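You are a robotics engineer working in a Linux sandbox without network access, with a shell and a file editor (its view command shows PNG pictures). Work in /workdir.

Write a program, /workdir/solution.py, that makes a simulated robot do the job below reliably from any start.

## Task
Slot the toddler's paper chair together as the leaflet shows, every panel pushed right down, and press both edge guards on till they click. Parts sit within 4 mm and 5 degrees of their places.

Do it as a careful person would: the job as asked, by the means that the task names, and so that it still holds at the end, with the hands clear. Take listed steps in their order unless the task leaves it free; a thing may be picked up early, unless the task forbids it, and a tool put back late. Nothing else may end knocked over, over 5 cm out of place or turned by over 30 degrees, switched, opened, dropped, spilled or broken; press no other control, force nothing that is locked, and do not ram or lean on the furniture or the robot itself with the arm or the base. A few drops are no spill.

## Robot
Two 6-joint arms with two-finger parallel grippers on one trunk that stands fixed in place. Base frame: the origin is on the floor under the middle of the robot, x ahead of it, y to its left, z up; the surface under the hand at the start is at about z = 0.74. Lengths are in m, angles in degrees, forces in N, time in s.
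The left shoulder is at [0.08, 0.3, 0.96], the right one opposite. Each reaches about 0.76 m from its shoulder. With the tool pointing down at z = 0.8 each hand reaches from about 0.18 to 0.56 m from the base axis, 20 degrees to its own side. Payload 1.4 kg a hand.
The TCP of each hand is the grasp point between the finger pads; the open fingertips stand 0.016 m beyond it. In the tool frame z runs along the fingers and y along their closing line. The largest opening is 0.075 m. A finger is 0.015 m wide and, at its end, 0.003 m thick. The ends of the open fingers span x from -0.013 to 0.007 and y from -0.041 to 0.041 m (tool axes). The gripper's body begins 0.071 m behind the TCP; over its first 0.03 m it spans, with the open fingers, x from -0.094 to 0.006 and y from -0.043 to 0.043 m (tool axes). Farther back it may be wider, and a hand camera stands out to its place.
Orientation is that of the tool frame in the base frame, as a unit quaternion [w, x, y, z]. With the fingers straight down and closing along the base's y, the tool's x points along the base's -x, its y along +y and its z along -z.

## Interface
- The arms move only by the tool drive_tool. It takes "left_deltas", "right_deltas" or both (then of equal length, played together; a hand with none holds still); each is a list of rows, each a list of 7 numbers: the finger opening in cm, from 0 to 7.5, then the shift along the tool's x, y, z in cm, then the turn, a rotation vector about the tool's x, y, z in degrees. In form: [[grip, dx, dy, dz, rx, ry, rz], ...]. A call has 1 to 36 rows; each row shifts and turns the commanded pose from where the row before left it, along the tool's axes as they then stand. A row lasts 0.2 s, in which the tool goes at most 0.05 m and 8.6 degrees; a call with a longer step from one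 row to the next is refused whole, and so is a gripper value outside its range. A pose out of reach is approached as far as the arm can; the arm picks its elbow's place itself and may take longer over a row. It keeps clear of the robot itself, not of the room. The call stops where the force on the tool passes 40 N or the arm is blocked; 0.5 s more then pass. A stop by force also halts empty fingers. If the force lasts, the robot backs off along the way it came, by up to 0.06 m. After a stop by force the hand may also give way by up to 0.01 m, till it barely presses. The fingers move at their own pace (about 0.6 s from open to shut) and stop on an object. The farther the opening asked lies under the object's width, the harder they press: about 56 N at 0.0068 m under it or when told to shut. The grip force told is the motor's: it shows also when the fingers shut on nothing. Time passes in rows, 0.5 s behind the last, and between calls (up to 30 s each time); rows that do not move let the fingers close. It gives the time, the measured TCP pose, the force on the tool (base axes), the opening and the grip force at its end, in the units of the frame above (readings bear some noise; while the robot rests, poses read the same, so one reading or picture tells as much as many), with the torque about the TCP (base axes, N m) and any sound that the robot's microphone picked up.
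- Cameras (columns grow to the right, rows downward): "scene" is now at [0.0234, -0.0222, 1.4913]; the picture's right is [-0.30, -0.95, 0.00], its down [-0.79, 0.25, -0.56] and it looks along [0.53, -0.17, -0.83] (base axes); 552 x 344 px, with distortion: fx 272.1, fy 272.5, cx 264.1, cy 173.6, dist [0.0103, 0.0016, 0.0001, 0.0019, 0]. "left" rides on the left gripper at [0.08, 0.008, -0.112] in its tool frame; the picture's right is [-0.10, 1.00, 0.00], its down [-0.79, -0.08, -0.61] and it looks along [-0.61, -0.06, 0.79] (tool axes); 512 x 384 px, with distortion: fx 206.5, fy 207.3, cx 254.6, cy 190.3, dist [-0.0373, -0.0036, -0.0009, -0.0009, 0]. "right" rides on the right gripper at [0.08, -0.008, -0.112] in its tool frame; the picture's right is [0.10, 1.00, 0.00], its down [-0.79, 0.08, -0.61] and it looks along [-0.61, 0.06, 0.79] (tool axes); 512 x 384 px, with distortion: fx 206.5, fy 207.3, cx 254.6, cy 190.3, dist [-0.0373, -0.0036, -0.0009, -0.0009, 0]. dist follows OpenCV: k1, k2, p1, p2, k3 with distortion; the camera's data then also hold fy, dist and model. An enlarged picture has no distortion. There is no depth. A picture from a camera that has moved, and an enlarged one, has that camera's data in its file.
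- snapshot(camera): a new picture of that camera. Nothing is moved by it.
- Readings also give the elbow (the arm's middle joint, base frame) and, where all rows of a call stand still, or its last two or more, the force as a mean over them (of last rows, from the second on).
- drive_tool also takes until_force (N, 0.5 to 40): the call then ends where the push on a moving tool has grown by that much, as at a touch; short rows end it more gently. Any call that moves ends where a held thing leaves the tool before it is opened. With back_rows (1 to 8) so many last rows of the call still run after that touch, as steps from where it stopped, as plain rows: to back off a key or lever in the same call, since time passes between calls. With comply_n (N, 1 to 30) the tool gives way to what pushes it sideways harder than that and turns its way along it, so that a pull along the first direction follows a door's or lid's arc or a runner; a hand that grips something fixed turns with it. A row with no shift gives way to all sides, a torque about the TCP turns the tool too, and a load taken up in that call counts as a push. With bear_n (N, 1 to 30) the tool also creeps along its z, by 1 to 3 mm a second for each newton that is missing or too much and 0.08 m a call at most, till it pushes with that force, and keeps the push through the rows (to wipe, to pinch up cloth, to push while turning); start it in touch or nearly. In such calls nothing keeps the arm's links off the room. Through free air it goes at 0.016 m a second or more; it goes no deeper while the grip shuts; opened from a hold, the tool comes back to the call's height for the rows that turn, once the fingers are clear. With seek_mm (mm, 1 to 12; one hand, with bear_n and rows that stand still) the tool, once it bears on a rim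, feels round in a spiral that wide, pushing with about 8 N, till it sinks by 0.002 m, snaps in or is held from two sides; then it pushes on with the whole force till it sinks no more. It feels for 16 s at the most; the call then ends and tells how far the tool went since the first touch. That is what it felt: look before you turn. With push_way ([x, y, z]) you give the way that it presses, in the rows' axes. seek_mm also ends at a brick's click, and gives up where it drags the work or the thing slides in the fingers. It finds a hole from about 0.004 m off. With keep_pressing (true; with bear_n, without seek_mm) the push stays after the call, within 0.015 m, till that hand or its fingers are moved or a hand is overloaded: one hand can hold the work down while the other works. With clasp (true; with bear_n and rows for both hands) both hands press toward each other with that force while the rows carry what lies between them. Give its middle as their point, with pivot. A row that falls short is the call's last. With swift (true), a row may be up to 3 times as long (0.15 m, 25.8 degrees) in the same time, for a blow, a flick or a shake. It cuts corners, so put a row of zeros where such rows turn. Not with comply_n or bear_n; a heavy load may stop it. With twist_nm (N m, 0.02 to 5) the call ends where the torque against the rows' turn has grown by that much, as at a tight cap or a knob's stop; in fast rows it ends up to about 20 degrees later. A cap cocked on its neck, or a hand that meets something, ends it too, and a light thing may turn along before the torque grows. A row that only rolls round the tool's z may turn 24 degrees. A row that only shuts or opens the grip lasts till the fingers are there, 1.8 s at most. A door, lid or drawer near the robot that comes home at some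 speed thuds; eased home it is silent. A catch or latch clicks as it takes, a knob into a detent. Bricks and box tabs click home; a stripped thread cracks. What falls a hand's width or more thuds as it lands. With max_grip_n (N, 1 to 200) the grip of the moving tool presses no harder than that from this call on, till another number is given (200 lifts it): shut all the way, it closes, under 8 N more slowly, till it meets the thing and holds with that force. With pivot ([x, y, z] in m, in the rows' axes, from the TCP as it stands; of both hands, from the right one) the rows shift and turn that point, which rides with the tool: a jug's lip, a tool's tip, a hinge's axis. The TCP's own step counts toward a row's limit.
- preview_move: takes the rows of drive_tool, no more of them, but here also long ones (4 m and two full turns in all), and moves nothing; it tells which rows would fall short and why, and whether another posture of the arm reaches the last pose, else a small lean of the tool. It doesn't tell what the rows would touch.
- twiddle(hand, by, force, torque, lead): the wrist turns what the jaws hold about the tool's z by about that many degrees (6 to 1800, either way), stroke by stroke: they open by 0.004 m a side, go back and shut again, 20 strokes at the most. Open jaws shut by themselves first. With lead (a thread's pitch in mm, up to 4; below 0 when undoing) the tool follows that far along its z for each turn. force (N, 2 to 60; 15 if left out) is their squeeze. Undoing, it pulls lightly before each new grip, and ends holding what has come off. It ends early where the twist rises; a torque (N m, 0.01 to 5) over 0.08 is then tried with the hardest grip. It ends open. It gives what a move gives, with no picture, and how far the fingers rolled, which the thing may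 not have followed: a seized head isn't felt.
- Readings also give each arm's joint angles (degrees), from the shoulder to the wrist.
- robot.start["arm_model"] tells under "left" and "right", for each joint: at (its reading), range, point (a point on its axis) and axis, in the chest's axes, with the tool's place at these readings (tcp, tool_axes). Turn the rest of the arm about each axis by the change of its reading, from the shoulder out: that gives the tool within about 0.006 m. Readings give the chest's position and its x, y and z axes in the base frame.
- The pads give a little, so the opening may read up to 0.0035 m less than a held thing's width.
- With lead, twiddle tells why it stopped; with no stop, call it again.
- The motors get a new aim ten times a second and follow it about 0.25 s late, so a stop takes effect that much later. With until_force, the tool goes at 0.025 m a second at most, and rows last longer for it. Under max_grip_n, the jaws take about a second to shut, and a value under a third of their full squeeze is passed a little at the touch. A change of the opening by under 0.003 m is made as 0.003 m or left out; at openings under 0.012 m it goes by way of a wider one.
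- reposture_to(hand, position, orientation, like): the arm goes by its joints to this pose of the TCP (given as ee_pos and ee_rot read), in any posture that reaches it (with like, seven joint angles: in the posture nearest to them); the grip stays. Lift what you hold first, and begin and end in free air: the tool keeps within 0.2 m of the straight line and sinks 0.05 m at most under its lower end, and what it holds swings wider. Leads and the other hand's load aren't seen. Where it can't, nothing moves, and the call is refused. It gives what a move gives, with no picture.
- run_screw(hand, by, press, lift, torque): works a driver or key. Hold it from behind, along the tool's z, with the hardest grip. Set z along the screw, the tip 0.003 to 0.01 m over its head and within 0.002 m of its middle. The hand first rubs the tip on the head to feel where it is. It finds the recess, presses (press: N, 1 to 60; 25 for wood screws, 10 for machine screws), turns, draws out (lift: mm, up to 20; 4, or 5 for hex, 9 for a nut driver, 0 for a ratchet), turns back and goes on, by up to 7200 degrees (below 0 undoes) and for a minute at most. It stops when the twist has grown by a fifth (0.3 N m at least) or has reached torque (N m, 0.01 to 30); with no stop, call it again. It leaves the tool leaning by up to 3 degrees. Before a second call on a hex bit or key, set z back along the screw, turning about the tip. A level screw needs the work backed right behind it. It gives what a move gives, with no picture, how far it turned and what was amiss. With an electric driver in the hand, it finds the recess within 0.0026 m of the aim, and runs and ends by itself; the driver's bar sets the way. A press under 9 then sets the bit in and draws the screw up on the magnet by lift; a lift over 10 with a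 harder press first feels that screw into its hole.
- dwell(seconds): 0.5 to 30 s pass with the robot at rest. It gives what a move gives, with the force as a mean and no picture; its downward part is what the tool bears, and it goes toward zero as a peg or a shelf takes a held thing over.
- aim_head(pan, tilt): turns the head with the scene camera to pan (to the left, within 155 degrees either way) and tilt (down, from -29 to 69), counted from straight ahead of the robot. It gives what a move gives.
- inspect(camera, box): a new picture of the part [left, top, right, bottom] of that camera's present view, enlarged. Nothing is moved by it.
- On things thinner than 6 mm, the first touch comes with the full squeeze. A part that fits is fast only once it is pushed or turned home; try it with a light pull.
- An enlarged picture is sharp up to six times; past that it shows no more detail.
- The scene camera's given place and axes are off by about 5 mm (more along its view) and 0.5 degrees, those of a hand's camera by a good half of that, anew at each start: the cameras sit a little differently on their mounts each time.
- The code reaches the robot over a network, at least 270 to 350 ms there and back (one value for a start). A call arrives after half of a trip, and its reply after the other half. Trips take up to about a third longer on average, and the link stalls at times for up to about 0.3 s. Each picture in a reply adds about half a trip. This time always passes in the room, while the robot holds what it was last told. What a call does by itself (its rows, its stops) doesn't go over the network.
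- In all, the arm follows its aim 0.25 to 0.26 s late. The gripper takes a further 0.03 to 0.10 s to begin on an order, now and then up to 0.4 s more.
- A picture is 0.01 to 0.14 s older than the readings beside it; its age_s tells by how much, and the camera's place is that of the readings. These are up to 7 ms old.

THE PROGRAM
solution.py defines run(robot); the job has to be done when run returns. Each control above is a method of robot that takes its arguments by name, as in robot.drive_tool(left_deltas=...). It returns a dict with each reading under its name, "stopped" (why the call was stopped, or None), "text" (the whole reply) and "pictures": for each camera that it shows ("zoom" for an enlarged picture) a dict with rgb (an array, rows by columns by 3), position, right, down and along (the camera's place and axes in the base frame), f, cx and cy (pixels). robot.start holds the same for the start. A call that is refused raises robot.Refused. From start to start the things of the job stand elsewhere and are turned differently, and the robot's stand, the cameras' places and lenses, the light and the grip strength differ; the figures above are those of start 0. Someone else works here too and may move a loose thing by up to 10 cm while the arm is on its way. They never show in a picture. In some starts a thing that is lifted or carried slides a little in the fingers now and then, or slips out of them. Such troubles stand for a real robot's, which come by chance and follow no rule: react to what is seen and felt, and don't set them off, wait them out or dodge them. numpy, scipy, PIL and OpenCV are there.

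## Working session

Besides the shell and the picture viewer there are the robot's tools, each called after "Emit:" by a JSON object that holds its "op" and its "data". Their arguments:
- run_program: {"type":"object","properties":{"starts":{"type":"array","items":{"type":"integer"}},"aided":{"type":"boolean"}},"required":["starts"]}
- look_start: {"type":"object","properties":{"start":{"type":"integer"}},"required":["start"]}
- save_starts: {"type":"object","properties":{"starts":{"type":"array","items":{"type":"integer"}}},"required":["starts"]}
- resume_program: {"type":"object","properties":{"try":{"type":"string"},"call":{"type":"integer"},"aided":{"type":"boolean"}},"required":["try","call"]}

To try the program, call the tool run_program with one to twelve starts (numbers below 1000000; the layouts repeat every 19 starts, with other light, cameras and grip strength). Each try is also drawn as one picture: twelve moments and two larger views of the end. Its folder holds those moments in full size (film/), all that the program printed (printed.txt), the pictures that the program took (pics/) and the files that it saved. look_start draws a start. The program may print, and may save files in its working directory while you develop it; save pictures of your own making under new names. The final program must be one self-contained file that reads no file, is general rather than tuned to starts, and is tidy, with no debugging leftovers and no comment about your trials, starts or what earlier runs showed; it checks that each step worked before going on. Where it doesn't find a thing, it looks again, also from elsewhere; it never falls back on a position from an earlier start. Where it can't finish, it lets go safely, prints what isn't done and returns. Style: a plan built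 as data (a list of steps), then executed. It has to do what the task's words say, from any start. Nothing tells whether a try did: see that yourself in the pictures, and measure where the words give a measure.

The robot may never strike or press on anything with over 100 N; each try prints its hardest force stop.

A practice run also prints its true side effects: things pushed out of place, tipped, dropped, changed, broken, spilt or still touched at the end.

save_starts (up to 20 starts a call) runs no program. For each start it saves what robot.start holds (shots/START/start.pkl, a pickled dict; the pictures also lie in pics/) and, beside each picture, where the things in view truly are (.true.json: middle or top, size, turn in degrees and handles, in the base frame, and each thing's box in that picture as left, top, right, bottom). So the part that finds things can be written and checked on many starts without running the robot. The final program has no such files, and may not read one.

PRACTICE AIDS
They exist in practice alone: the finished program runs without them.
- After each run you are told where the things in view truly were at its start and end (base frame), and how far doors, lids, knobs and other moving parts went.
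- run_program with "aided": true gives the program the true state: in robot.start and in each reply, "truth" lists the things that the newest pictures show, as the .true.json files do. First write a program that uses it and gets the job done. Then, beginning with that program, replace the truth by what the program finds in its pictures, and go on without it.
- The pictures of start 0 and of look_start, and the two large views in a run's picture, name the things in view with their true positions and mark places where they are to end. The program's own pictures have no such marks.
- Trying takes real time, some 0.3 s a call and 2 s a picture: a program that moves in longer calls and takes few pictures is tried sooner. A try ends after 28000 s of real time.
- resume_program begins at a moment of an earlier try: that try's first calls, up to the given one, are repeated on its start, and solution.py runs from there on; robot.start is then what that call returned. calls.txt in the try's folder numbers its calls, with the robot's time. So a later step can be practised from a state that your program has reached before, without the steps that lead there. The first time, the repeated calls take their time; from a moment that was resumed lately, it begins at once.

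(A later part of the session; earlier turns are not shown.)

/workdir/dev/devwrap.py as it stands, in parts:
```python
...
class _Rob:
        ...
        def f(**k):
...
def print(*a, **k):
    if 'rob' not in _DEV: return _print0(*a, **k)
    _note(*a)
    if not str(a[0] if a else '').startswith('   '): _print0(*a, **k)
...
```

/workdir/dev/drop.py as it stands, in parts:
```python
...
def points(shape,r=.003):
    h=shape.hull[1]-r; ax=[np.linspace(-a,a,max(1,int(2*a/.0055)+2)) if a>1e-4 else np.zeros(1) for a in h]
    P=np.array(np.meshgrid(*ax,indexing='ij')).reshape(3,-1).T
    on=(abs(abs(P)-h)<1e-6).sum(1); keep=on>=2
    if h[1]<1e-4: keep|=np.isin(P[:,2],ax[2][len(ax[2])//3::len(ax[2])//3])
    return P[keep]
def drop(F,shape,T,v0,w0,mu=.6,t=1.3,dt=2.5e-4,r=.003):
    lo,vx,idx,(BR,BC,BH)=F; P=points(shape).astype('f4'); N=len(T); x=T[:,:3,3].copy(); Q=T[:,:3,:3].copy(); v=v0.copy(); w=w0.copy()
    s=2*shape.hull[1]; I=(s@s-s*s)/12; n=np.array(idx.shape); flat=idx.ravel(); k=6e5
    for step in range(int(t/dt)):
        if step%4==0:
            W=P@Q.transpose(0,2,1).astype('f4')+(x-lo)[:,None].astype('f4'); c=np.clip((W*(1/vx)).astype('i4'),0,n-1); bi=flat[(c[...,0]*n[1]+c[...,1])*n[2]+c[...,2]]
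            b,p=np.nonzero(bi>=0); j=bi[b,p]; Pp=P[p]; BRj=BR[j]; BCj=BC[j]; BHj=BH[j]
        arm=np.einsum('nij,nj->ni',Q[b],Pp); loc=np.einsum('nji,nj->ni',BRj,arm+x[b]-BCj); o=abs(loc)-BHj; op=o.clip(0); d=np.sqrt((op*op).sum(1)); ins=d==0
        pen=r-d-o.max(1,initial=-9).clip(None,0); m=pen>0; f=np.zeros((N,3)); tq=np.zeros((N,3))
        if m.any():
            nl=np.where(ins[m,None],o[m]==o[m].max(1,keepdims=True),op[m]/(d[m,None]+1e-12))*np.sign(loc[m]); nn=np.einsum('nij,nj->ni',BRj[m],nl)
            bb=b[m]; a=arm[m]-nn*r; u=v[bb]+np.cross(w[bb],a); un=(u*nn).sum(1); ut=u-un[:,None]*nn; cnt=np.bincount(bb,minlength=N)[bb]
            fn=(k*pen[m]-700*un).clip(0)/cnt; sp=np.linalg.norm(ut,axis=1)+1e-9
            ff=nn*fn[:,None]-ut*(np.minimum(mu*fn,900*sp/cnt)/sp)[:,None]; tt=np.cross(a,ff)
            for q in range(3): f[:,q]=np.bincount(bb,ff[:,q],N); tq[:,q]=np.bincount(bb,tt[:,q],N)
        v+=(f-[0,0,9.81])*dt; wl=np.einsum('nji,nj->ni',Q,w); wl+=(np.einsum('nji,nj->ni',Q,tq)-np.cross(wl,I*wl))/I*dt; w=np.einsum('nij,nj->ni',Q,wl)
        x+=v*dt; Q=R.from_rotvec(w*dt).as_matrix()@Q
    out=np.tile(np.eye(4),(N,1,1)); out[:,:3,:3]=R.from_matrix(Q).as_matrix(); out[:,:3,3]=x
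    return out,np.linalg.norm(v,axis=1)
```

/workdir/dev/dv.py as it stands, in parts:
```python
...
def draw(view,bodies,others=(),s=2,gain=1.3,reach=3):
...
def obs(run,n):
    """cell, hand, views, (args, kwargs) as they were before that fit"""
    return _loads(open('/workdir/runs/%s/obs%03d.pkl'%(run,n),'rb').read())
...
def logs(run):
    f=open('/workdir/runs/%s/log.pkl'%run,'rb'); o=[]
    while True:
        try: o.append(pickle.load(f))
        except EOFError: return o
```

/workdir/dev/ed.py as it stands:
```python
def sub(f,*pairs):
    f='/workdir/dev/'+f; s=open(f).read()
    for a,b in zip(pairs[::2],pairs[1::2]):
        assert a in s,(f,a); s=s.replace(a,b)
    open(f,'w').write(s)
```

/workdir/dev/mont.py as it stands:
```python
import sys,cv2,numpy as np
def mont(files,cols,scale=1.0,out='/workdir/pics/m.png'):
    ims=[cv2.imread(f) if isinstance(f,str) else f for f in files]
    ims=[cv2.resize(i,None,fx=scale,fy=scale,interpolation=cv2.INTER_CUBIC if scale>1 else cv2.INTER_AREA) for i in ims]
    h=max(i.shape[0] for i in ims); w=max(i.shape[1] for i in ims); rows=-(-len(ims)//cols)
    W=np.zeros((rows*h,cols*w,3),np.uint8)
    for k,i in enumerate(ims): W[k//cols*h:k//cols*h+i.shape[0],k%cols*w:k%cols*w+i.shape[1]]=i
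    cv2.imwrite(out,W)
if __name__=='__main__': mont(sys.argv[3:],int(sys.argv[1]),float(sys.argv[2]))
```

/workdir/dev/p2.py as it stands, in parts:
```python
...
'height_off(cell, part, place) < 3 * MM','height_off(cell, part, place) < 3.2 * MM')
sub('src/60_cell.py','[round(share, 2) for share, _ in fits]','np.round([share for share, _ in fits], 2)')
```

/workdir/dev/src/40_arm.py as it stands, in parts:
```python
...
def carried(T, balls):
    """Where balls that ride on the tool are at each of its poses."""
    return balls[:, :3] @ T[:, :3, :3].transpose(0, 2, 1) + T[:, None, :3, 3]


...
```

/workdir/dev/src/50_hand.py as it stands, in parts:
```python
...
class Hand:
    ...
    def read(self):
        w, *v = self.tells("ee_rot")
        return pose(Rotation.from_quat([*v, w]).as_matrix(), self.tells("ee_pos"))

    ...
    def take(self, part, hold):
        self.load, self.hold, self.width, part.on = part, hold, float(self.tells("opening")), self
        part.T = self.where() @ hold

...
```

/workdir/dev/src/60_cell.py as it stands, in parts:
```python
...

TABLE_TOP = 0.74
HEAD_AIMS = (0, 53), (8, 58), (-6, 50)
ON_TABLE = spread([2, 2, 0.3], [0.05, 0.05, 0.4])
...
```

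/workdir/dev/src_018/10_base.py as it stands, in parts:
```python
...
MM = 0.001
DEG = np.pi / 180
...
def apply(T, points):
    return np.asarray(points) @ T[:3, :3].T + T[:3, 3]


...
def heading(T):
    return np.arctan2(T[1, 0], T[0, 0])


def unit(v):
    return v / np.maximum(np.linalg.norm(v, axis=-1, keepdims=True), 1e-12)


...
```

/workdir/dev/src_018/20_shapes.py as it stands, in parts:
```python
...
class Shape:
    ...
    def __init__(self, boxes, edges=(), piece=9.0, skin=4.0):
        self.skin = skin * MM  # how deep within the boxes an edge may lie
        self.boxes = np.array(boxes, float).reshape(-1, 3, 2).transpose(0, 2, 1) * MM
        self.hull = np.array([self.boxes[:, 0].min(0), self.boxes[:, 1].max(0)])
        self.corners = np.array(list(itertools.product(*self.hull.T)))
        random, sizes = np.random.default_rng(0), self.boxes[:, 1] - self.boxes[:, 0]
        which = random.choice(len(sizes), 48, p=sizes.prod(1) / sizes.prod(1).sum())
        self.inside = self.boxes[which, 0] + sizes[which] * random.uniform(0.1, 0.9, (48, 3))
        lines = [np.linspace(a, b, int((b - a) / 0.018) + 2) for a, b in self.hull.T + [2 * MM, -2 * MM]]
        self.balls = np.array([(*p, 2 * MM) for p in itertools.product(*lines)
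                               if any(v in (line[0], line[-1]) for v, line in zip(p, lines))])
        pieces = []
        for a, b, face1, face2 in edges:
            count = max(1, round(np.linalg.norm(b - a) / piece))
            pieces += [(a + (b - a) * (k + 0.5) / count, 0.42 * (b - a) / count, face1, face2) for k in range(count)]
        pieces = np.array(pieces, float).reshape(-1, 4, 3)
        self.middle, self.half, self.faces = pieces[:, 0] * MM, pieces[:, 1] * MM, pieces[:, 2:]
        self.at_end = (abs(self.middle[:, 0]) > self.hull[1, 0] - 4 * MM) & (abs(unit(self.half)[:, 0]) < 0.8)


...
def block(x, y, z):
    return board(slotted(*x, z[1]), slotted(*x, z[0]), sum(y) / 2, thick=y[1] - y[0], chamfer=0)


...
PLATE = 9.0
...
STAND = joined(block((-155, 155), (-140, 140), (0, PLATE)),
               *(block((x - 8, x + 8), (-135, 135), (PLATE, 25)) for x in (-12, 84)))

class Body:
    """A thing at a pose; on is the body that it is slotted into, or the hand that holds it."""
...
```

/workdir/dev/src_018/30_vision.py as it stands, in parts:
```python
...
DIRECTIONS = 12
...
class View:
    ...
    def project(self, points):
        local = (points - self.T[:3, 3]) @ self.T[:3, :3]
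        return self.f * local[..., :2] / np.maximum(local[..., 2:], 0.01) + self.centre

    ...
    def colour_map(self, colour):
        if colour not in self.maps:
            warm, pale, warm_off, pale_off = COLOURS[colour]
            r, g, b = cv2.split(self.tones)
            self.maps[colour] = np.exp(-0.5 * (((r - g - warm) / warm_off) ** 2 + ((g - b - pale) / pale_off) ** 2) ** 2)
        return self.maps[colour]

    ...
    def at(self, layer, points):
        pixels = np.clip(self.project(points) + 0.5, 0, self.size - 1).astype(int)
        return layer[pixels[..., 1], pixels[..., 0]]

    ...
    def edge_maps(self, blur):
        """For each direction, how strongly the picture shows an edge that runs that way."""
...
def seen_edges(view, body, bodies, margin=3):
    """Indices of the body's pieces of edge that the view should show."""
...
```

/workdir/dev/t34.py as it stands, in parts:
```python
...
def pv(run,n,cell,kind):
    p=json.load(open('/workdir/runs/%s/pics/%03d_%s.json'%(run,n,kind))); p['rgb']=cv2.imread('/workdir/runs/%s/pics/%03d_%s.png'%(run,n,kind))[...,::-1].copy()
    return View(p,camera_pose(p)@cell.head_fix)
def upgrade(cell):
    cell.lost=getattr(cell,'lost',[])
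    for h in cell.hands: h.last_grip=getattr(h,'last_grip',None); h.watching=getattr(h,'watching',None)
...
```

```bash
cd /workdir/dev; cat > t52.py <<'E'
"""collects real pictures of fallen parts -> real.pkl: (run, name, cell, lost T, [zoom call numbers], truth)"""
from t34 import *
import re
out=[]
for run in sys.argv[1:]:
    L=logs(run); calls=[(n,name,k,r) for n,name,k,r,_ in L]; obsn=sorted(int(f[-7:-4]) for f in glob.glob('/workdir/runs/%s/obs*.pkl'%run))
    for i,(n,name,k,r) in enumerate(calls):
        if name=='aim_head' and k['pan']==0 and n>3:
            j=i+1; seq=[]
            while j<len(calls) and calls[j][1] in('snapshot','inspect'): seq.append(calls[j]); j+=1
            snaps=[a for a,c in enumerate(seq) if c[1]=='snapshot']
            if len(snaps)<2 or snaps[1]+1>=len(seq): continue
            z=seq[snaps[1]+1]; t=z[3].get('truth') or []
            print(run,n,'zoom',z[0],z[2]['box'],'next obs',next((o for o in obsn if o>n),None),[(x['name'][-8:],np.round(x['centre'],3).tolist(),round(x['tilt'])) for x in t if 'tilt' in x and x['tilt']>8 and 'guard' not in x['name'] and 'chan' not in x['name']])
E
python3 t52.py 017_start91 018_start97 018_start99 018_start101 018_start103 | cut -c1-220
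```

```text
018_start97 418 zoom 423 [48, 150, 246, 273] next obs 427 []
018_start97 440 zoom 445 [39, 150, 252, 283] next obs 456 []
018_start97 447 zoom 452 [51, 151, 245, 272] next obs 456 []
018_start97 473 zoom 478 [103, 144, 302, 268] next obs 483 [('ack slat', [0.459, 0.22, 0.768], 90)]
018_start97 515 zoom 520 [194, 141, 347, 237] next obs 602 [('ack slat', [0.459, 0.22, 0.768], 90), ('ack slat', [0.196, -0.609, 1.033], 16)]
018_start97 525 zoom 530 [178, 140, 326, 232] next obs 602 [('ack slat', [0.459, 0.22, 0.768], 90), ('ack slat', [0.196, -0.609, 1.033], 16)]
018_start97 558 zoom 563 [194, 133, 332, 219] next obs 602 [('ack slat', [0.459, 0.22, 0.768], 90), ('ack slat', [0.196, -0.609, 1.033], 16)]
018_start97 589 zoom 594 [197, 137, 340, 227] next obs 602 [('ack slat', [0.459, 0.22, 0.768], 90), ('ack slat', [0.197, -0.608, 1.033], 16)]
018_start97 874 zoom 879 [173, 143, 342, 248] next obs 912 [('ack slat', [0.459, 0.219, 0.768], 90)]
018_start97 957 zoom 962 [173, 128, 331, 226] next obs 995 [('ack slat', [0.459, 0.219, 0.768], 90)]
018_start99 56 zoom 65 [65, 95, 355, 275] next obs 69 [('ross bar', [0.432, 0.134, 0.779], 43)]
018_start99 94 zoom 103 [46, 121, 325, 295] next obs 107 [('ross bar', [0.437, 0.102, 0.781], 27)]
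018_start99 127 zoom 136 [58, 120, 344, 298] next obs 140 [('ross bar', [0.44, 0.093, 0.78], 32)]
018_start99 158 zoom 173 [236, 141, 505, 309] next obs 180 [('ross bar', [0.445, 0.083, 0.781], 28)]
018_start99 253 zoom 262 [90, 97, 382, 279] next obs 266 [('ross bar', [0.447, 0.101, 0.743], 90)]
018_start99 339 zoom 346 [108, 99, 382, 270] next obs 350 [('ross bar', [0.448, 0.101, 0.743], 90)]
018_start99 508 zoom 513 [1, 152, 261, 314] next obs 530 [('ross bar', [0.447, 0.102, 0.743], 90)]
018_start99 644 zoom 649 [99, 127, 357, 288] next obs None [('ross bar', [0.449, 0.103, 0.743], 90)]
018_start99 661 zoom 666 [97, 127, 353, 286] next obs None [('ross bar', [0.449, 0.103, 0.743], 90)]
018_start99 670 zoom 675 [96, 125, 355, 287] next obs None [('ross bar', [0.449, 0.103, 0.743], 90)]
018_start99 679 zoom 684 [96, 125, 355, 287] next obs None [('ross bar', [0.449, 0.103, 0.743], 90)]
018_start99 691 zoom 696 [96, 126, 355, 287] next obs None [('ross bar', [0.449, 0.103, 0.743], 90)]
018_start99 700 zoom 705 [96, 125, 355, 287] next obs None [('ross bar', [0.449, 0.103, 0.743], 90)]
018_start99 709 zoom 714 [96, 125, 355, 287] next obs None [('ross bar', [0.449, 0.103, 0.743], 90)]
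018_start99 718 zoom 723 [96, 125, 355, 287] next obs None [('ross bar', [0.449, 0.103, 0.743], 90)]
018_start101 114 zoom 123 [80, 97, 313, 242] next obs 273 []
018_start101 153 zoom 162 [77, 97, 317, 247] next obs 273 []
018_start101 192 zoom 201 [74, 96, 316, 247] next obs 273 []
018_start101 231 zoom 240 [76, 96, 318, 247] next obs 273 []
018_start101 285 zoom 294 [73, 96, 314, 247] next obs 335 []
018_start101 497 zoom 504 [103, 98, 317, 231] next obs 532 []
018_start103 61 zoom 70 [0, 102, 344, 317] next obs 74 []
018_start103 456 zoom 462 [0, 158, 282, 334] next obs 466 [('ack slat', [0.37, 0.464, 0.768], 90)]
```

```bash
cd /workdir/dev; python3 - <<'E'
from dv import *
ims=[cv2.imread('/workdir/runs/%s/pics/%03d_zoom.png'%(r,n)) for r,n in (('018_start97',452),('018_start97',478),('018_start99',65),('018_start99',262),('018_start101',123),('018_start103',462))]
mont(ims,2)
E
```

```text
[ WARN:0@0.415] global loadsave.cpp:275 findDecoder imread_('/workdir/runs/018_start97/pics/452_zoom.png'): can't open/read file: check file path/integrity
[ WARN:0@0.415] global loadsave.cpp:275 findDecoder imread_('/workdir/runs/018_start97/pics/478_zoom.png'): can't open/read file: check file path/integrity
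[ WARN:0@0.415] global loadsave.cpp:275 findDecoder imread_('/workdir/runs/018_start99/pics/065_zoom.png'): can't open/read file: check file path/integrity
[ WARN:0@0.416] global loadsave.cpp:275 findDecoder imread_('/workdir/runs/018_start99/pics/262_zoom.png'): can't open/read file: check file path/integrity
[ WARN:0@0.416] global loadsave.cpp:275 findDecoder imread_('/workdir/runs/018_start101/pics/123_zoom.png'): can't open/read file: check file path/integrity
[ WARN:0@0.416] global loadsave.cpp:275 findDecoder imread_('/workdir/runs/018_start103/pics/462_zoom.png'): can't open/read file: check file path/integrity
Traceback (most recent call last):
  File "<stdin>", line 3, in <module>
  File "/workdir/dev/mont.py", line 4, in mont
    ims=[cv2.resize(i,None,fx=scale,fy=scale,interpolation=cv2.INTER_CUBIC if scale>1 else cv2.INTER_AREA) for i in ims]
         ~~~~~~~~~~^^^^^^^^^^^^^^^^^^^^^^^^^^^^^^^^^^^^^^^^^^^^^^^^^^^^^^^^^^^^^^^^^^^^^^^^^^^^^^^^^^^^^^^
cv2.error: OpenCV(4.12.0) /io/opencv/modules/imgproc/src/resize.cpp:4208: error: (-215:Assertion failed) !ssize.empty() in function 'resize'
```

View /workdir/pics/m.png

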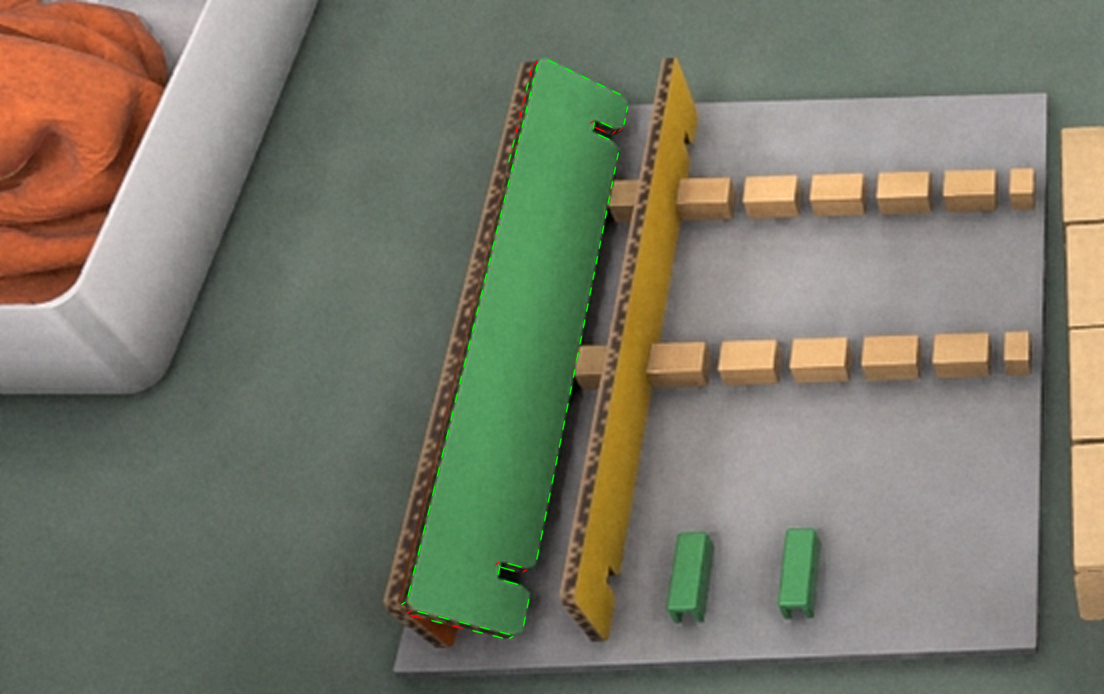

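```bash
cd /workdir/runs; for r in 017_start91 018_start97 018_start99 018_start101 018_start103; do echo $r $(ls $r/pics | wc -l) $(ls $r/pics | grep png | sort -n | awk -F_ '{print $1}' | tr '\n' ' ' | cut -c1-700); done; ls 018_start99 | grep -v obs | head -30
```

```text
017_start91 336 000 000 000 003 004 005 006 008 009 010 013 014 016 017 022 023 028 029 038 039 040 041 042 043 044 048 049 051 052 056 057 063 064 067 068 075 076 089 090 093 094 098 099 105 106 109 110 116 117 130 131 133 134 138 139 147 148 150 151 155 156 169 170 172 173 175 176 182 183 185 186 192 193 203 204 206 207 210 211 217 218 220 221 224 225 234 235 239 240 242 243 245 246 249 250 253 254 258 259 265 266 269 270 272 273 277 278 281 282 285 286 292 293 300 301 304 305 308 309 315 316 319 320 323 324 330 331 340 341 344 345 348 349 353 354 357 358 361 362 364 365 373 374 383 384 388 389 392 393 401 402 403 404 406 407 408 409 411 412 416 417 418 419 421 422 424 425 431
018_start97 1016 000 000 000 003 004 005 006 007 009 010 013 014 016 017 021 022 027 028 031 032 037 038 054 055 058 059 062 063 072 073 076 077 080 081 098 099 102 103 107 108 116 117 120 121 124 125 135 136 139 140 143 144 151 152 155 156 159 160 173 174 177 178 181 182 187 188 190 191 195 196 211 212 215 216 219 220 224 225 230 231 235 236 239 240 245 246 256 257 259 260 263 264 268 269 272 273 275 276 283 284 292 293 296 297 300 301 304 305 308 309 312 313 316 317 326 327 337 338 340 341 345 346 351 352 355 356 358 359 364 365 377 378 386 387 394 395 404 405 411 412 426 427 428 430 431 435 436 442 443 447 448 452 453 463 464 465 466 467 468 470 471 473 474 478 479 486 487 488 489 490 491 493 494 495 496
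018_start99 756 000 000 000 003 004 005 006 007 009 010 013 014 016 017 020 021 027 028 037 038 039 040 041 042 043 047 048 053 054 061 062 069 070 071 072 073 074 075 076 077 078 081 083 087 088 095 096 105 106 113 114 115 116 117 118 119 120 121 122 125 126 130 131 140 141 149 150 151 152 153 154 155 156 157 158 161 162 168 169 175 176 183 184 185 186 187 188 189 190 191 192 193 194 195 196 197 198 199 200 201 203 204 211 212 223 224 229 231 232 235 236 241 242 245 246 249 250 260 261 264 265 268 269 274 275 278 279 284 285 286 287 288 289 290 291 292 293 295 296 303 304 317 318 321 322 325 326 329 330 333 334 336 337 343 344 353 354 356 357 360 361 365 366 374 375 376 377 378 379 380 381 383 384 387 388
018_start101 1024 000 000 000 003 004 005 006 007 009 010 013 014 016 017 020 021 027 028 038 039 040 041 042 043 044 048 049 052 053 060 061 064 065 068 069 084 085 088 089 092 093 099 100 103 104 106 107 116 117 120 121 123 124 130 131 137 138 139 140 141 142 143 144 145 146 147 148 150 151 152 153 154 155 156 157 158 159 160 161 163 164 165 166 167 168 169 170 171 172 173 174 176 177 178 179 180 181 182 183 184 185 186 187 189 190 191 192 193 194 195 196 197 198 199 200 202 203 204 205 206 207 208 209 210 211 212 213 215 216 217 218 219 220 221 222 223 224 225 226 228 229 230 231 232 233 234 235 236 237 238 239 241 242 243 244 245 246 247 248 249 250 251 252 254 255 256 257 258 259 260 261 262 263 264 265
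018_start103 890 000 000 000 003 004 005 006 008 009 010 013 014 016 017 022 024 029 030 033 034 037 038 053 054 057 058 061 062 075 076 077 078 079 080 082 083 084 086 088 090 093 094 098 099 102 103 106 108 111 112 124 125 127 128 132 133 138 139 141 142 146 147 157 158 160 161 164 165 170 171 174 175 178 179 188 189 191 192 194 195 203 204 207 208 211 212 222 223 226 227 230 231 233 234 237 238 241 242 245 246 251 252 263 264 267 268 271 272 275 276 279 280 283 284 287 288 296 297 300 301 304 305 308 309 312 313 316 317 323 324 335 336 339 340 346 347 350 351 355 356 359 360 366 367 378 379 382 383 387 388 393 394 396 397 399 400 402 403 414 415 416 422 423 424 433 434 435 438 439 441 442 447 448 450 451
calls.txt
ck_0.pkl
ck_1.pkl
ck_10.pkl
ck_11.pkl
ck_12.pkl
ck_13.pkl
ck_2.pkl
ck_6.pkl
ck_7.pkl
ck_8.pkl
ck_9.pkl
film
film.png
log.pkl
notes.txt
pics
printed.txt
solution.py
```

```bash
cd /workdir/dev; cat > t52.py <<'E'
"""real pictures of fallen parts"""
from t34 import *
@functools.cache
def picmap(run):
    files=sorted((f for f in os.listdir('/workdir/runs/%s/pics'%run) if f.endswith('.png') and not f.startswith('000')),key=lambda f:int(f.split('_')[0]))
    calls=[n for n,name,*_ in logs(run) if name in('snapshot','inspect')]
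    return {n:(int(f.split('_')[0]),f[:-4].split('_')[1]) for n,f in zip(calls,files)},len(files),len(calls)
def rv(run,n,cell):
    k,kind=picmap(run)[0][n]; return pv(run,k,cell,kind)
REAL=[('018_start97',423,427,'green slat'),('018_start97',445,456,'green slat'),('018_start97',452,456,'green slat'),('018_start97',478,483,'green slat'),('018_start99',65,69,'rear bar'),('018_start99',103,107,'rear bar'),('018_start99',136,140,'rear bar'),('018_start99',262,266,'rear bar'),('018_start99',513,530,'yellow slat'),('018_start99',649,None,'rear bar'),
 ('018_start101',123,273,'right rib'),('018_start101',162,273,'right rib'),('018_start101',504,532,'right rib'),('018_start103',70,74,'front bar'),('018_start103',462,466,'red slat')]
if __name__=='__main__':
    ims=[]
    for r,n in (('018_start97',452),('018_start97',478),('018_start99',65),('018_start99',262),('018_start101',123),('018_start103',462)):
        m=picmap(r); print(m[1:],m[0][n]); ims.append(cv2.imread('/workdir/runs/%s/pics/%03d_%s.png'%(r,*m[0][n])))
    mont(ims,2)
E
python3 t52.py
```

```text
(505, 505) (497, 'zoom')
(505, 505) (524, 'zoom')
(375, 375) (77, 'zoom')
(375, 375) (292, 'zoom')
(509, 509) (145, 'zoom')
(442, 442) (509, 'zoom')
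```

View /workdir/pics/m.png

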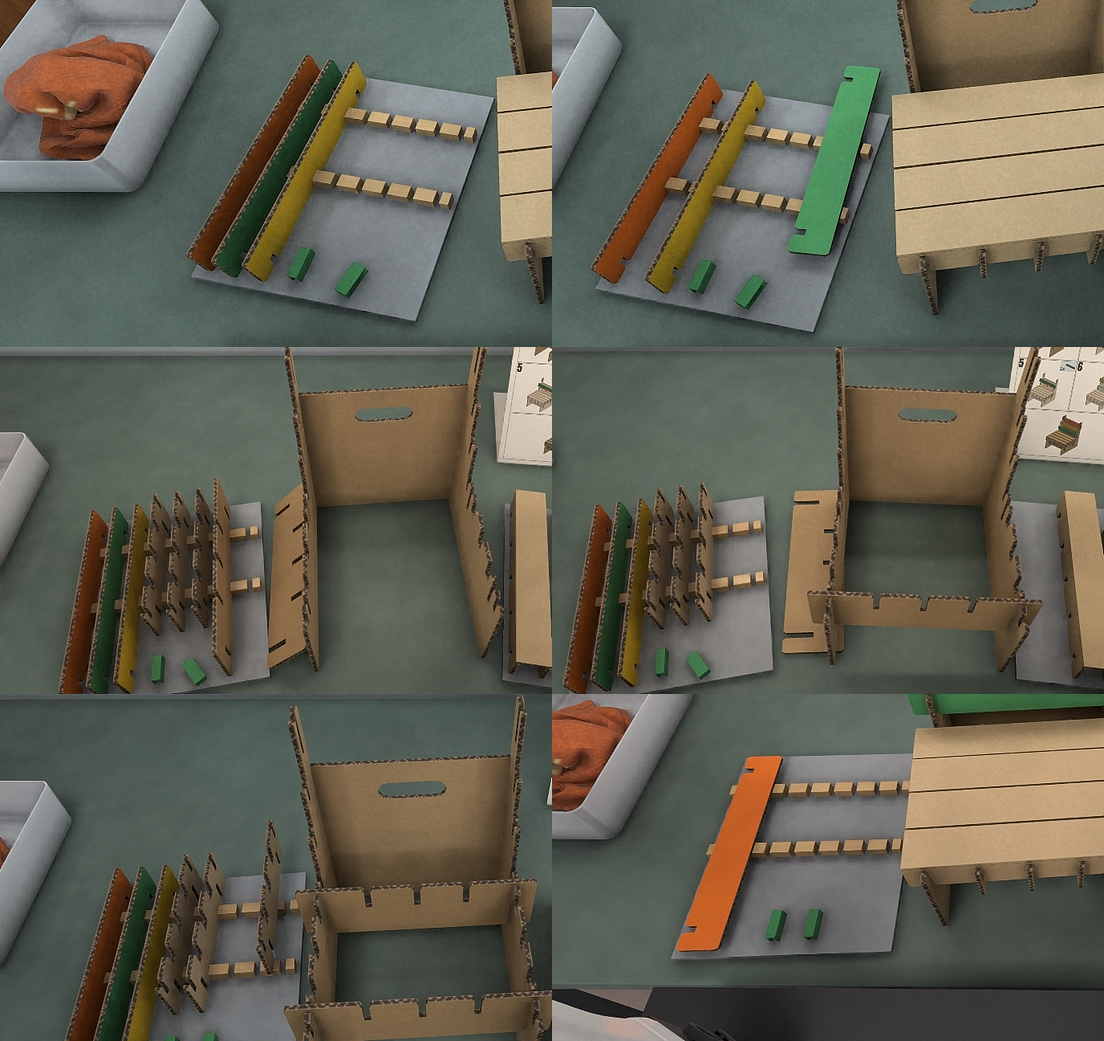

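```bash
cd /workdir/dev; cat > src/45_fallen.py <<'E'
# ---------------------------------------------------------------- where a fallen part may lie

TABLE_TOP = 0.74
GRID, GRID_SIZE = 0.003, (320, 600)


def on_grid(points):
    return (points[..., :2] + [0, 0.9]) / GRID


def box_corners(bodies):
    return [apply(body.T, list(itertools.product(*box.T))) for body in bodies for box in body.shape.boxes]


def paint(layer, pixels, value):
    cv2.fillConvexPoly(layer, cv2.convexHull(np.int32(pixels + 0.5)), value)


class Relief:
    """How high the known things stand on the table, and below which height they hide a point from a camera."""

    def __init__(self, bodies, eye):
        self.tops = np.full(GRID_SIZE[::-1], TABLE_TOP, np.float32)
        for box in sorted(box_corners(bodies), key=lambda box: box[:, 2].max()):
            paint(self.tops, on_grid(box), box[:, 2].max())
        self.shade = self.tops
        for share in np.arange(0.4, 0.99, 0.005):
            toward_eye = np.c_[share * np.eye(2), (1 - share) * on_grid(eye)]
            nearer = cv2.warpAffine(self.tops, toward_eye, GRID_SIZE, flags=cv2.WARP_INVERSE_MAP)
            self.shade = np.maximum(self.shade, eye[2] + (nearer - eye[2]) / share)

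    @staticmethod
    def under(layer, points):
        columns, rows = np.moveaxis(np.int32(on_grid(points) + 0.5), -1, 0)
        return layer.take(rows * GRID_SIZE[0] + columns, mode="clip")

    def shows(self, points):
        return points[..., 2] > self.under(self.shade, points) - 4 * MM

    def lowered(self, shape, guesses):
        """The poses at which a shape first touches something, for rows of x, y, yaw, pitch and roll."""
        poses = np.tile(np.eye(4), (len(guesses), 1, 1))
        poses[:, :3, :3], poses[:, :2, 3] = Rotation.from_euler("ZYX", guesses[:, 2:]).as_matrix(), guesses[:, :2]
        rim = carried(poses, shape.rim)
        poses[:, 2, 3] = (self.under(self.tops, rim) - rim[..., 2]).max(1) + 3 * MM
        return poses

    def sag(self, shape, guesses):
        """How far a shape would sink if it tipped a little."""
        tips = np.array([[0, 0, 0, 0, 0], [0, 0, 0, 4, 0], [0, 0, 0, -4, 0], [0, 0, 0, 0, 15], [0, 0, 0, 0, -15]]) * DEG
        heights = np.array([self.lowered(shape, guesses + tip)[:, 2, 3] for tip in tips])
        return heights[0] - heights.min(0)


def surprises(view, colour, bodies):
    """Maps of a colour (above 0 where it is new, below where it is absent) and of edges that the bodies do not explain."""
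    expected, known = np.zeros(view.size[::-1], np.float32), np.zeros(view.edge_maps(0).shape, np.uint8)
    for box in box_corners([body for body in bodies if body.colour == colour]):
        paint(expected, view.project(box), 1)
    for body in bodies:
        index = seen_edges(view, body, bodies)
        ends = [view.project(apply(body.T, (body.shape.middle + s * body.shape.half)[index])) for s in (-1.2, 1.2)]
        for a, b, layer in zip(*np.int32(np.array(ends) + 0.5).tolist(), direction(ends[1] - ends[0])):
            for k in range(layer - 2, layer + 3):
                cv2.line(known[k % DIRECTIONS], a, b, 1, 2)
    shown = view.colour_map(colour)
    return shown * (1 - cv2.dilate(expected, None)) - 0.7 * (1 - shown), view.edge_maps(0) * (1 - known)


def direction(ways):
    return np.int32(np.arctan2(ways[..., 1], ways[..., 0]) * DIRECTIONS / np.pi + DIRECTIONS + 0.5) % DIRECTIONS


def fallen_poses(part, view, bodies, scatter, count=60000):
    """Distinct poses round where a part was lost that rest on something and suit the picture, the best first."""
    random, shape, relief = np.random.default_rng(0), part.shape, Relief(bodies, view.T[:3, 3])
    colours, edges = surprises(view, part.colour, bodies)

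    def merits(guesses, blur, pieces):
        poses, pick = relief.lowered(shape, guesses), random.permutation(len(shape.middle))[:pieces]
        inside, middles = carried(poses, shape.inside[:pieces // 2]), carried(poses, shape.middle[pick])
        eyes = np.einsum("nji,nj->ni", poses[:, :3, :3], view.T[:3, 3] - poses[:, :3, 3])
        facing = ((eyes @ shape.faces[pick].reshape(-1, 3).T).reshape(len(poses), -1, 2) > 0).any(2)
        pixels = view.project(middles)
        layer = direction(view.project(carried(poses, (shape.middle + shape.half)[pick])) - pixels)
        columns, rows = np.moveaxis(np.int32(pixels + 0.5).clip(0, view.size - 1), -1, 0)
        strength = (blur[layer, rows, columns] - 0.05) * facing * relief.shows(middles)
        return 5 * strength.mean(1) + 0.5 * (view.at(colours, inside) * relief.shows(inside)).mean(1)

    guesses = random.normal(size=(count, 5)) * [scatter, scatter, 8 * scatter, 0.35, 9] + [*part.T[:2, 3], heading(part.T), 0, 0]
    guesses[::2, 3], guesses[::3, 4] = 0, random.integers(4, size=count // 3) * np.pi / 2
    for size, keep, children in ((4, 3000, 6), (3, 1000, 12), (2, 400, 20), (1.5, 200, 30), (1, 200, 0)):
        blur = np.array([np.pad(cv2.GaussianBlur(layer, (0, 0), size)[1:-1, 1:-1], 1) for layer in edges]) * size ** 0.7
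        values = np.concatenate([merits(some, blur, 40 if size > 2 else 120) for some in np.array_split(guesses, len(guesses) // 2000)])
        best = np.argsort(-values)[:6 * keep]
        best = best[np.argsort(30 * (relief.sag(shape, guesses[best]) - 0.002).clip(0, 0.008) - values[best])]
        kinds = np.round(guesses[best] / [0.08, 0.02, 0.2, 0.3, 0.6])
        parents = guesses[best[np.sort(np.unique(kinds, axis=0, return_index=True)[1])[:keep]]]
        steps = random.normal(size=(children, len(parents), 5)) * (random.random((children, len(parents), 5)) < 0.6)
        guesses = np.vstack([parents, *(parents + steps * size * [0.003, 0.002, 0.012, 0.02, 0.05])])
    return relief.lowered(shape, guesses)


E
python3 - <<'E'
from ed import sub
sub('src/60_cell.py','TABLE_TOP = 0.74\nHEAD_AIMS','HEAD_AIMS')
sub('src/20_shapes.py','''        pieces = []
        for a, b, face1''','''        lines = [np.linspace(-half, half, int(half / 0.004) + 1) for half in self.hull[1] - 3 * MM]
        self.rim = np.array([p for p in itertools.product(*lines) if sum(v in line[[0, -1]] for v, line in zip(p, lines)) > 1]) if self.hull[1, 2] < 0.05 else None
        pieces = []
        for a, b, face1''')
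E
cat > t53.py <<'E'
"""finder on real pictures"""
from t52 import *
import dv
def fresh(cell):
    upgrade(cell); return cell
def real(i):
    run,z,o,name=REAL[i]
    if o is None: o=max(int(f[-7:-4]) for f in glob.glob('/workdir/runs/%s/obs*.pkl'%run) if int(f[-7:-4])<z)
    cell=fresh(obs(run,o)[0]); L={n:r for n,_,_,r,_ in logs(run)}
    before=max(int(f[-7:-4]) for f in glob.glob('/workdir/runs/%s/obs*.pkl'%run) if int(f[-7:-4])<z); old=obs(run,before)[0]
    cell.things=[b for b in cell.things if b.name!=name and b.on not in cell.hands]
    part=next((b for b in old.things+old.lost if b.name==name),None); view=rv(run,z,cell)
    key=name.split()[-1]; T=[t for t in L[z]['truth'] if key in t['name']]
    t=max(T,key=lambda t:min(np.linalg.norm(b.T[:3,3]-t['centre']) for b in cell.things))
    return cell,part,view,t
if __name__=='__main__':
    ims=[]
    for i in map(int,sys.argv[1:]) if sys.argv[1:] else range(len(REAL)):
        cell,part,view,t=real(i); t0=time.time(); P=fallen_poses(part,view,cell.things,.07)
        d=np.linalg.norm(P[:,:3,3]-t['centre'],axis=1); tilt=np.degrees(np.arccos(abs(P[:,2,2]))); ok=(d<.012)&(abs(tilt-t['tilt'])<12)
        print(i,REAL[i][::3],'lost %d'%(1e3*np.linalg.norm((part.T[:3,3]-t['centre'])[:2])),'tilt',round(t['tilt']),'rank',ok.argmax() if ok.any() else None,'top d %d tilt %d'%(d[0]*1e3,tilt[0]),'%.1fs'%(time.time()-t0))
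        ims.append(draw(view,[Body(part.name,part.shape,P[0])],cell.things,1))
    mont(ims[:6],2)
E
python3 t53.py
```

```text
Traceback (most recent call last):
  File "/workdir/dev/t53.py", line 2, in <module>
    from t52 import *
  File "/workdir/dev/t52.py", line 2, in <module>
    from t34 import *
  File "/workdir/dev/t34.py", line 1, in <module>
    from dv import *
  File "/workdir/dev/dv.py", line 4, in <module>
    for f in sorted(glob.glob('/workdir/dev/src/[1-9]*.py')): exec(compile(open(f).read(),f,'exec'))
                                                              ~~~~^^^^^^^^^^^^^^^^^^^^^^^^^^^^^^^^^^
  File "/workdir/dev/src/40_arm.py", line 35, in <module>
    CAMERA_BOOM = Shape([((-10, 72), (-14, 14), (-127, -111)), ((70, 103), (-22, 22), (-132, -98))])
  File "/workdir/dev/src/20_shapes.py", line 17, in __init__
    lines = [np.linspace(-half, half, int(half / 0.004) + 1) for half in self.hull[1] - 3 * MM]
             ~~~~~~~~~~~^^^^^^^^^^^^^^^^^^^^^^^^^^^^^^^^^^^^
ValueError: Number of samples, -24, must be non-negative.
```

```bash
cd /workdir/dev; python3 - <<'E'
from ed import sub
s=open('src/20_shapes.py').read()
a=s.index("        lines = [np.linspace(-half"); b=s.index("        pieces = []\n")
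open('src/20_shapes.py','w').write(s[:a]+s[b:])
sub('src/45_fallen.py','''class Relief:''','''@functools.cache
def rim_of(shape):
    """Points close together along the outer edges of a part, 3 mm within it."""
    lines = [np.linspace(-half, half, int(half / 0.004) + 1) for half in shape.hull[1] - 3 * MM]
    return np.array([p for p in itertools.product(*lines) if sum(v in line[[0, -1]] for v, line in zip(p, lines)) > 1])


class Relief:''','carried(poses, shape.rim)','carried(poses, rim_of(shape))')
E
python3 t53.py
```

```text
0 ('018_start97', 'green slat') lost 8 tilt 0 rank None top d 95 tilt 52 2.0s
1 ('018_start97', 'green slat') lost 14 tilt 0 rank None top d 60 tilt 63 2.0s
2 ('018_start97', 'green slat') lost 14 tilt 0 rank None top d 15 tilt 53 1.9s
3 ('018_start97', 'green slat') lost 198 tilt 90 rank 0 top d 5 tilt 84 2.0s
4 ('018_start99', 'rear bar') lost 70 tilt 43 rank 7 top d 105 tilt 55 2.1s
5 ('018_start99', 'rear bar') lost 37 tilt 27 rank 8 top d 31 tilt 6 2.1s
6 ('018_start99', 'rear bar') lost 16 tilt 32 rank 7 top d 109 tilt 58 2.1s
7 ('018_start99', 'rear bar') lost 17 tilt 90 rank None top d 84 tilt 11 2.1s
8 ('018_start99', 'yellow slat') lost 7 tilt 0 rank None top d 94 tilt 44 2.0s
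9 ('018_start99', 'rear bar') lost 9 tilt 90 rank None top d 136 tilt 36 2.1s
10 ('018_start101', 'right rib') lost 68 tilt 0 rank 0 top d 0 tilt 1 1.9s
11 ('018_start101', 'right rib') lost 68 tilt 0 rank 0 top d 3 tilt 3 1.9s
12 ('018_start101', 'right rib') lost 23 tilt 0 rank 0 top d 3 tilt 4 1.9s
13 ('018_start103', 'front bar') lost 3 tilt 0 rank None top d 84 tilt 44 2.1s
14 ('018_start103', 'red slat') lost 26 tilt 90 rank 0 top d 3 tilt 90 2.0s
```

```bash
cd /workdir/dev; python3 t53.py 0 4 7 8 9 13 >/dev/null; python3 - <<'E'
from t53 import *
ims=[]
for i in (0,7,13):
    cell,part,view,t=real(i); c,e=surprises(view,part.colour,cell.things)
    ims+=[cv2.cvtColor(np.uint8((c+.7)*150),cv2.COLOR_GRAY2BGR),cv2.cvtColor(np.uint8((e.max(0)*400).clip(0,255)),cv2.COLOR_GRAY2BGR)]
a=cv2.imread('/workdir/pics/m.png'); mont(ims,2); cv2.imwrite('/workdir/pics/m2.png',cv2.imread('/workdir/pics/m.png')); cv2.imwrite('/workdir/pics/m.png',a)
E
```

```text
(no output)
```

View /workdir/pics/m.png

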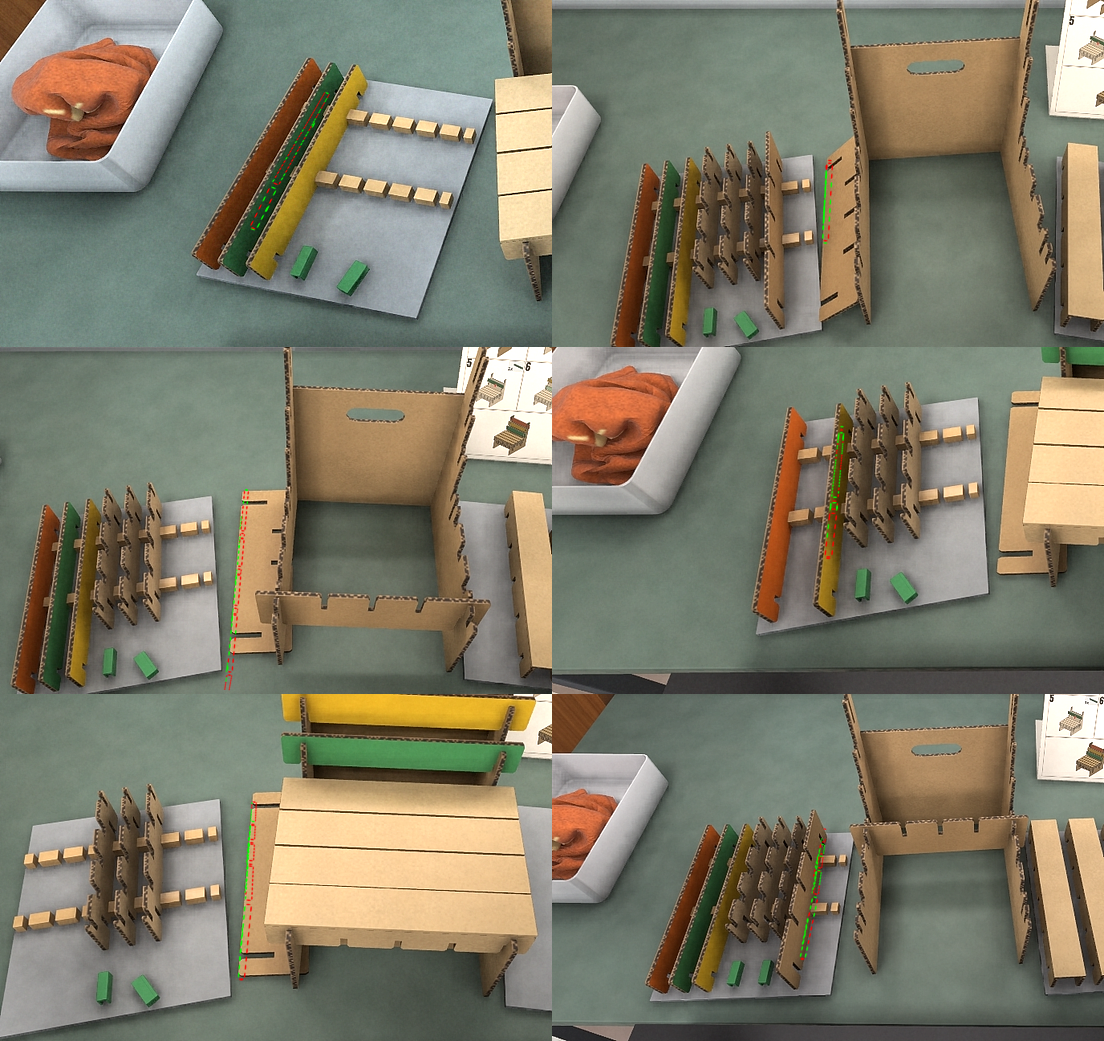

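View /workdir/pics/m2.png

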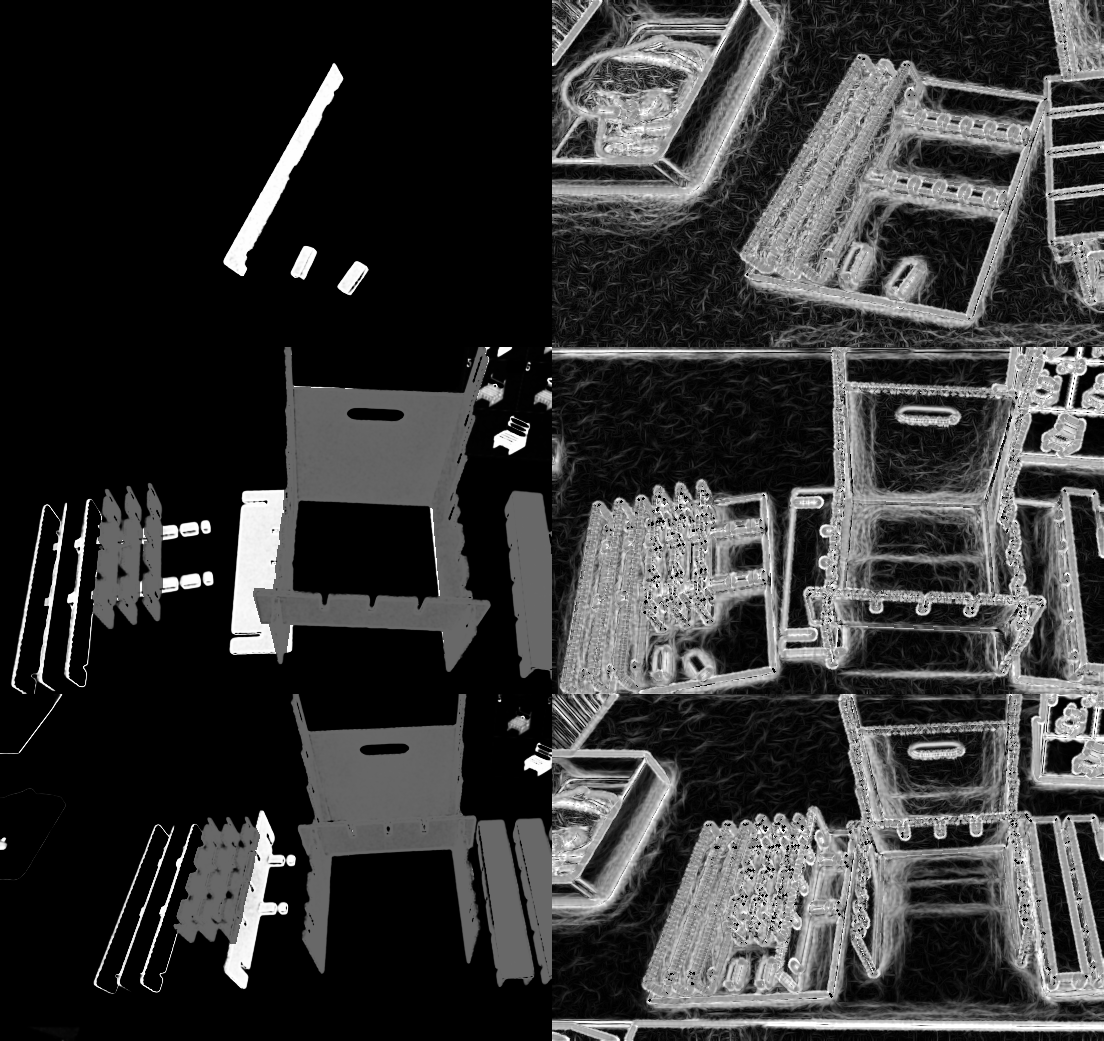

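```bash
cd /workdir/dev; python3 - <<'E'
from ed import sub
sub('src/45_fallen.py','''        layer = direction(view.project(carried(poses, (shape.middle + shape.half)[pick])) - pixels)
        columns, rows = np.moveaxis(np.int32(pixels + 0.5).clip(0, view.size - 1), -1, 0)
        strength = (blur[layer, rows, columns] - 0.05) * facing * relief.shows(middles)
        return 5 * strength.mean(1) + 0.5 * (view.at(colours, inside) * relief.shows(inside)).mean(1)
''','''        ways = view.project(carried(poses, (shape.middle + shape.half)[pick])) - pixels
        columns, rows = np.moveaxis(np.int32(pixels + 0.5).clip(0, view.size - 1), -1, 0)
        strength = (blur[direction(ways), rows, columns] - 0.05) * facing * relief.shows(middles)
        lengths = np.linalg.norm(ways, axis=2) * np.linalg.norm(eyes, axis=1, keepdims=True) / (view.f * 0.004)
        areas = abs(unit(eyes)) @ unit(1 / shape.hull[1])
        return EW * (strength * lengths).mean(1) + areas * (view.at(colours, inside) * relief.shows(inside)).mean(1)
''','GRID, GRID_SIZE =','EW = 2\nGRID, GRID_SIZE =')
sub('src/20_shapes.py','''               *(block((x - 8, x + 8), (-135, 135), (PLATE, 25)) for x in (-12, 84)))''','''               *(block((x - 8, x + 8), (max(y - 13, -135), min(y + 13, 135)), (PLATE, 25))
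                 for x in (-12, 84) for y in range(-136, 137, 34)))''')
E
python3 t53.py; python3 - <<'E'
from t53 import *
ims=[]
for i in (3,14):
    cell,part,view,t=real(i); ims.append(draw(view,[cell.stand],cell.things,2))
mont(ims,1)
E
```

```text
0 ('018_start97', 'green slat') lost 8 tilt 0 rank 0 top d 5 tilt 3 2.2s
1 ('018_start97', 'green slat') lost 14 tilt 0 rank 1 top d 17 tilt 0 2.1s
2 ('018_start97', 'green slat') lost 14 tilt 0 rank 1 top d 14 tilt 8 2.1s
3 ('018_start97', 'green slat') lost 198 tilt 90 rank 0 top d 3 tilt 88 2.0s
4 ('018_start99', 'rear bar') lost 70 tilt 43 rank 5 top d 13 tilt 50 2.2s
5 ('018_start99', 'rear bar') lost 37 tilt 27 rank 1 top d 12 tilt 24 2.1s
6 ('018_start99', 'rear bar') lost 16 tilt 32 rank 0 top d 10 tilt 32 2.1s
7 ('018_start99', 'rear bar') lost 17 tilt 90 rank None top d 32 tilt 54 2.1s
8 ('018_start99', 'yellow slat') lost 7 tilt 0 rank None top d 22 tilt 3 2.0s
9 ('018_start99', 'rear bar') lost 9 tilt 90 rank None top d 47 tilt 37 2.2s
10 ('018_start101', 'right rib') lost 68 tilt 0 rank 0 top d 1 tilt 7 2.0s
11 ('018_start101', 'right rib') lost 68 tilt 0 rank 0 top d 1 tilt 1 2.0s
12 ('018_start101', 'right rib') lost 23 tilt 0 rank 0 top d 5 tilt 2 2.0s
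13 ('018_start103', 'front bar') lost 3 tilt 0 rank 3 top d 17 tilt 3 2.2s
14 ('018_start103', 'red slat') lost 26 tilt 90 rank 0 top d 2 tilt 87 2.1s
```

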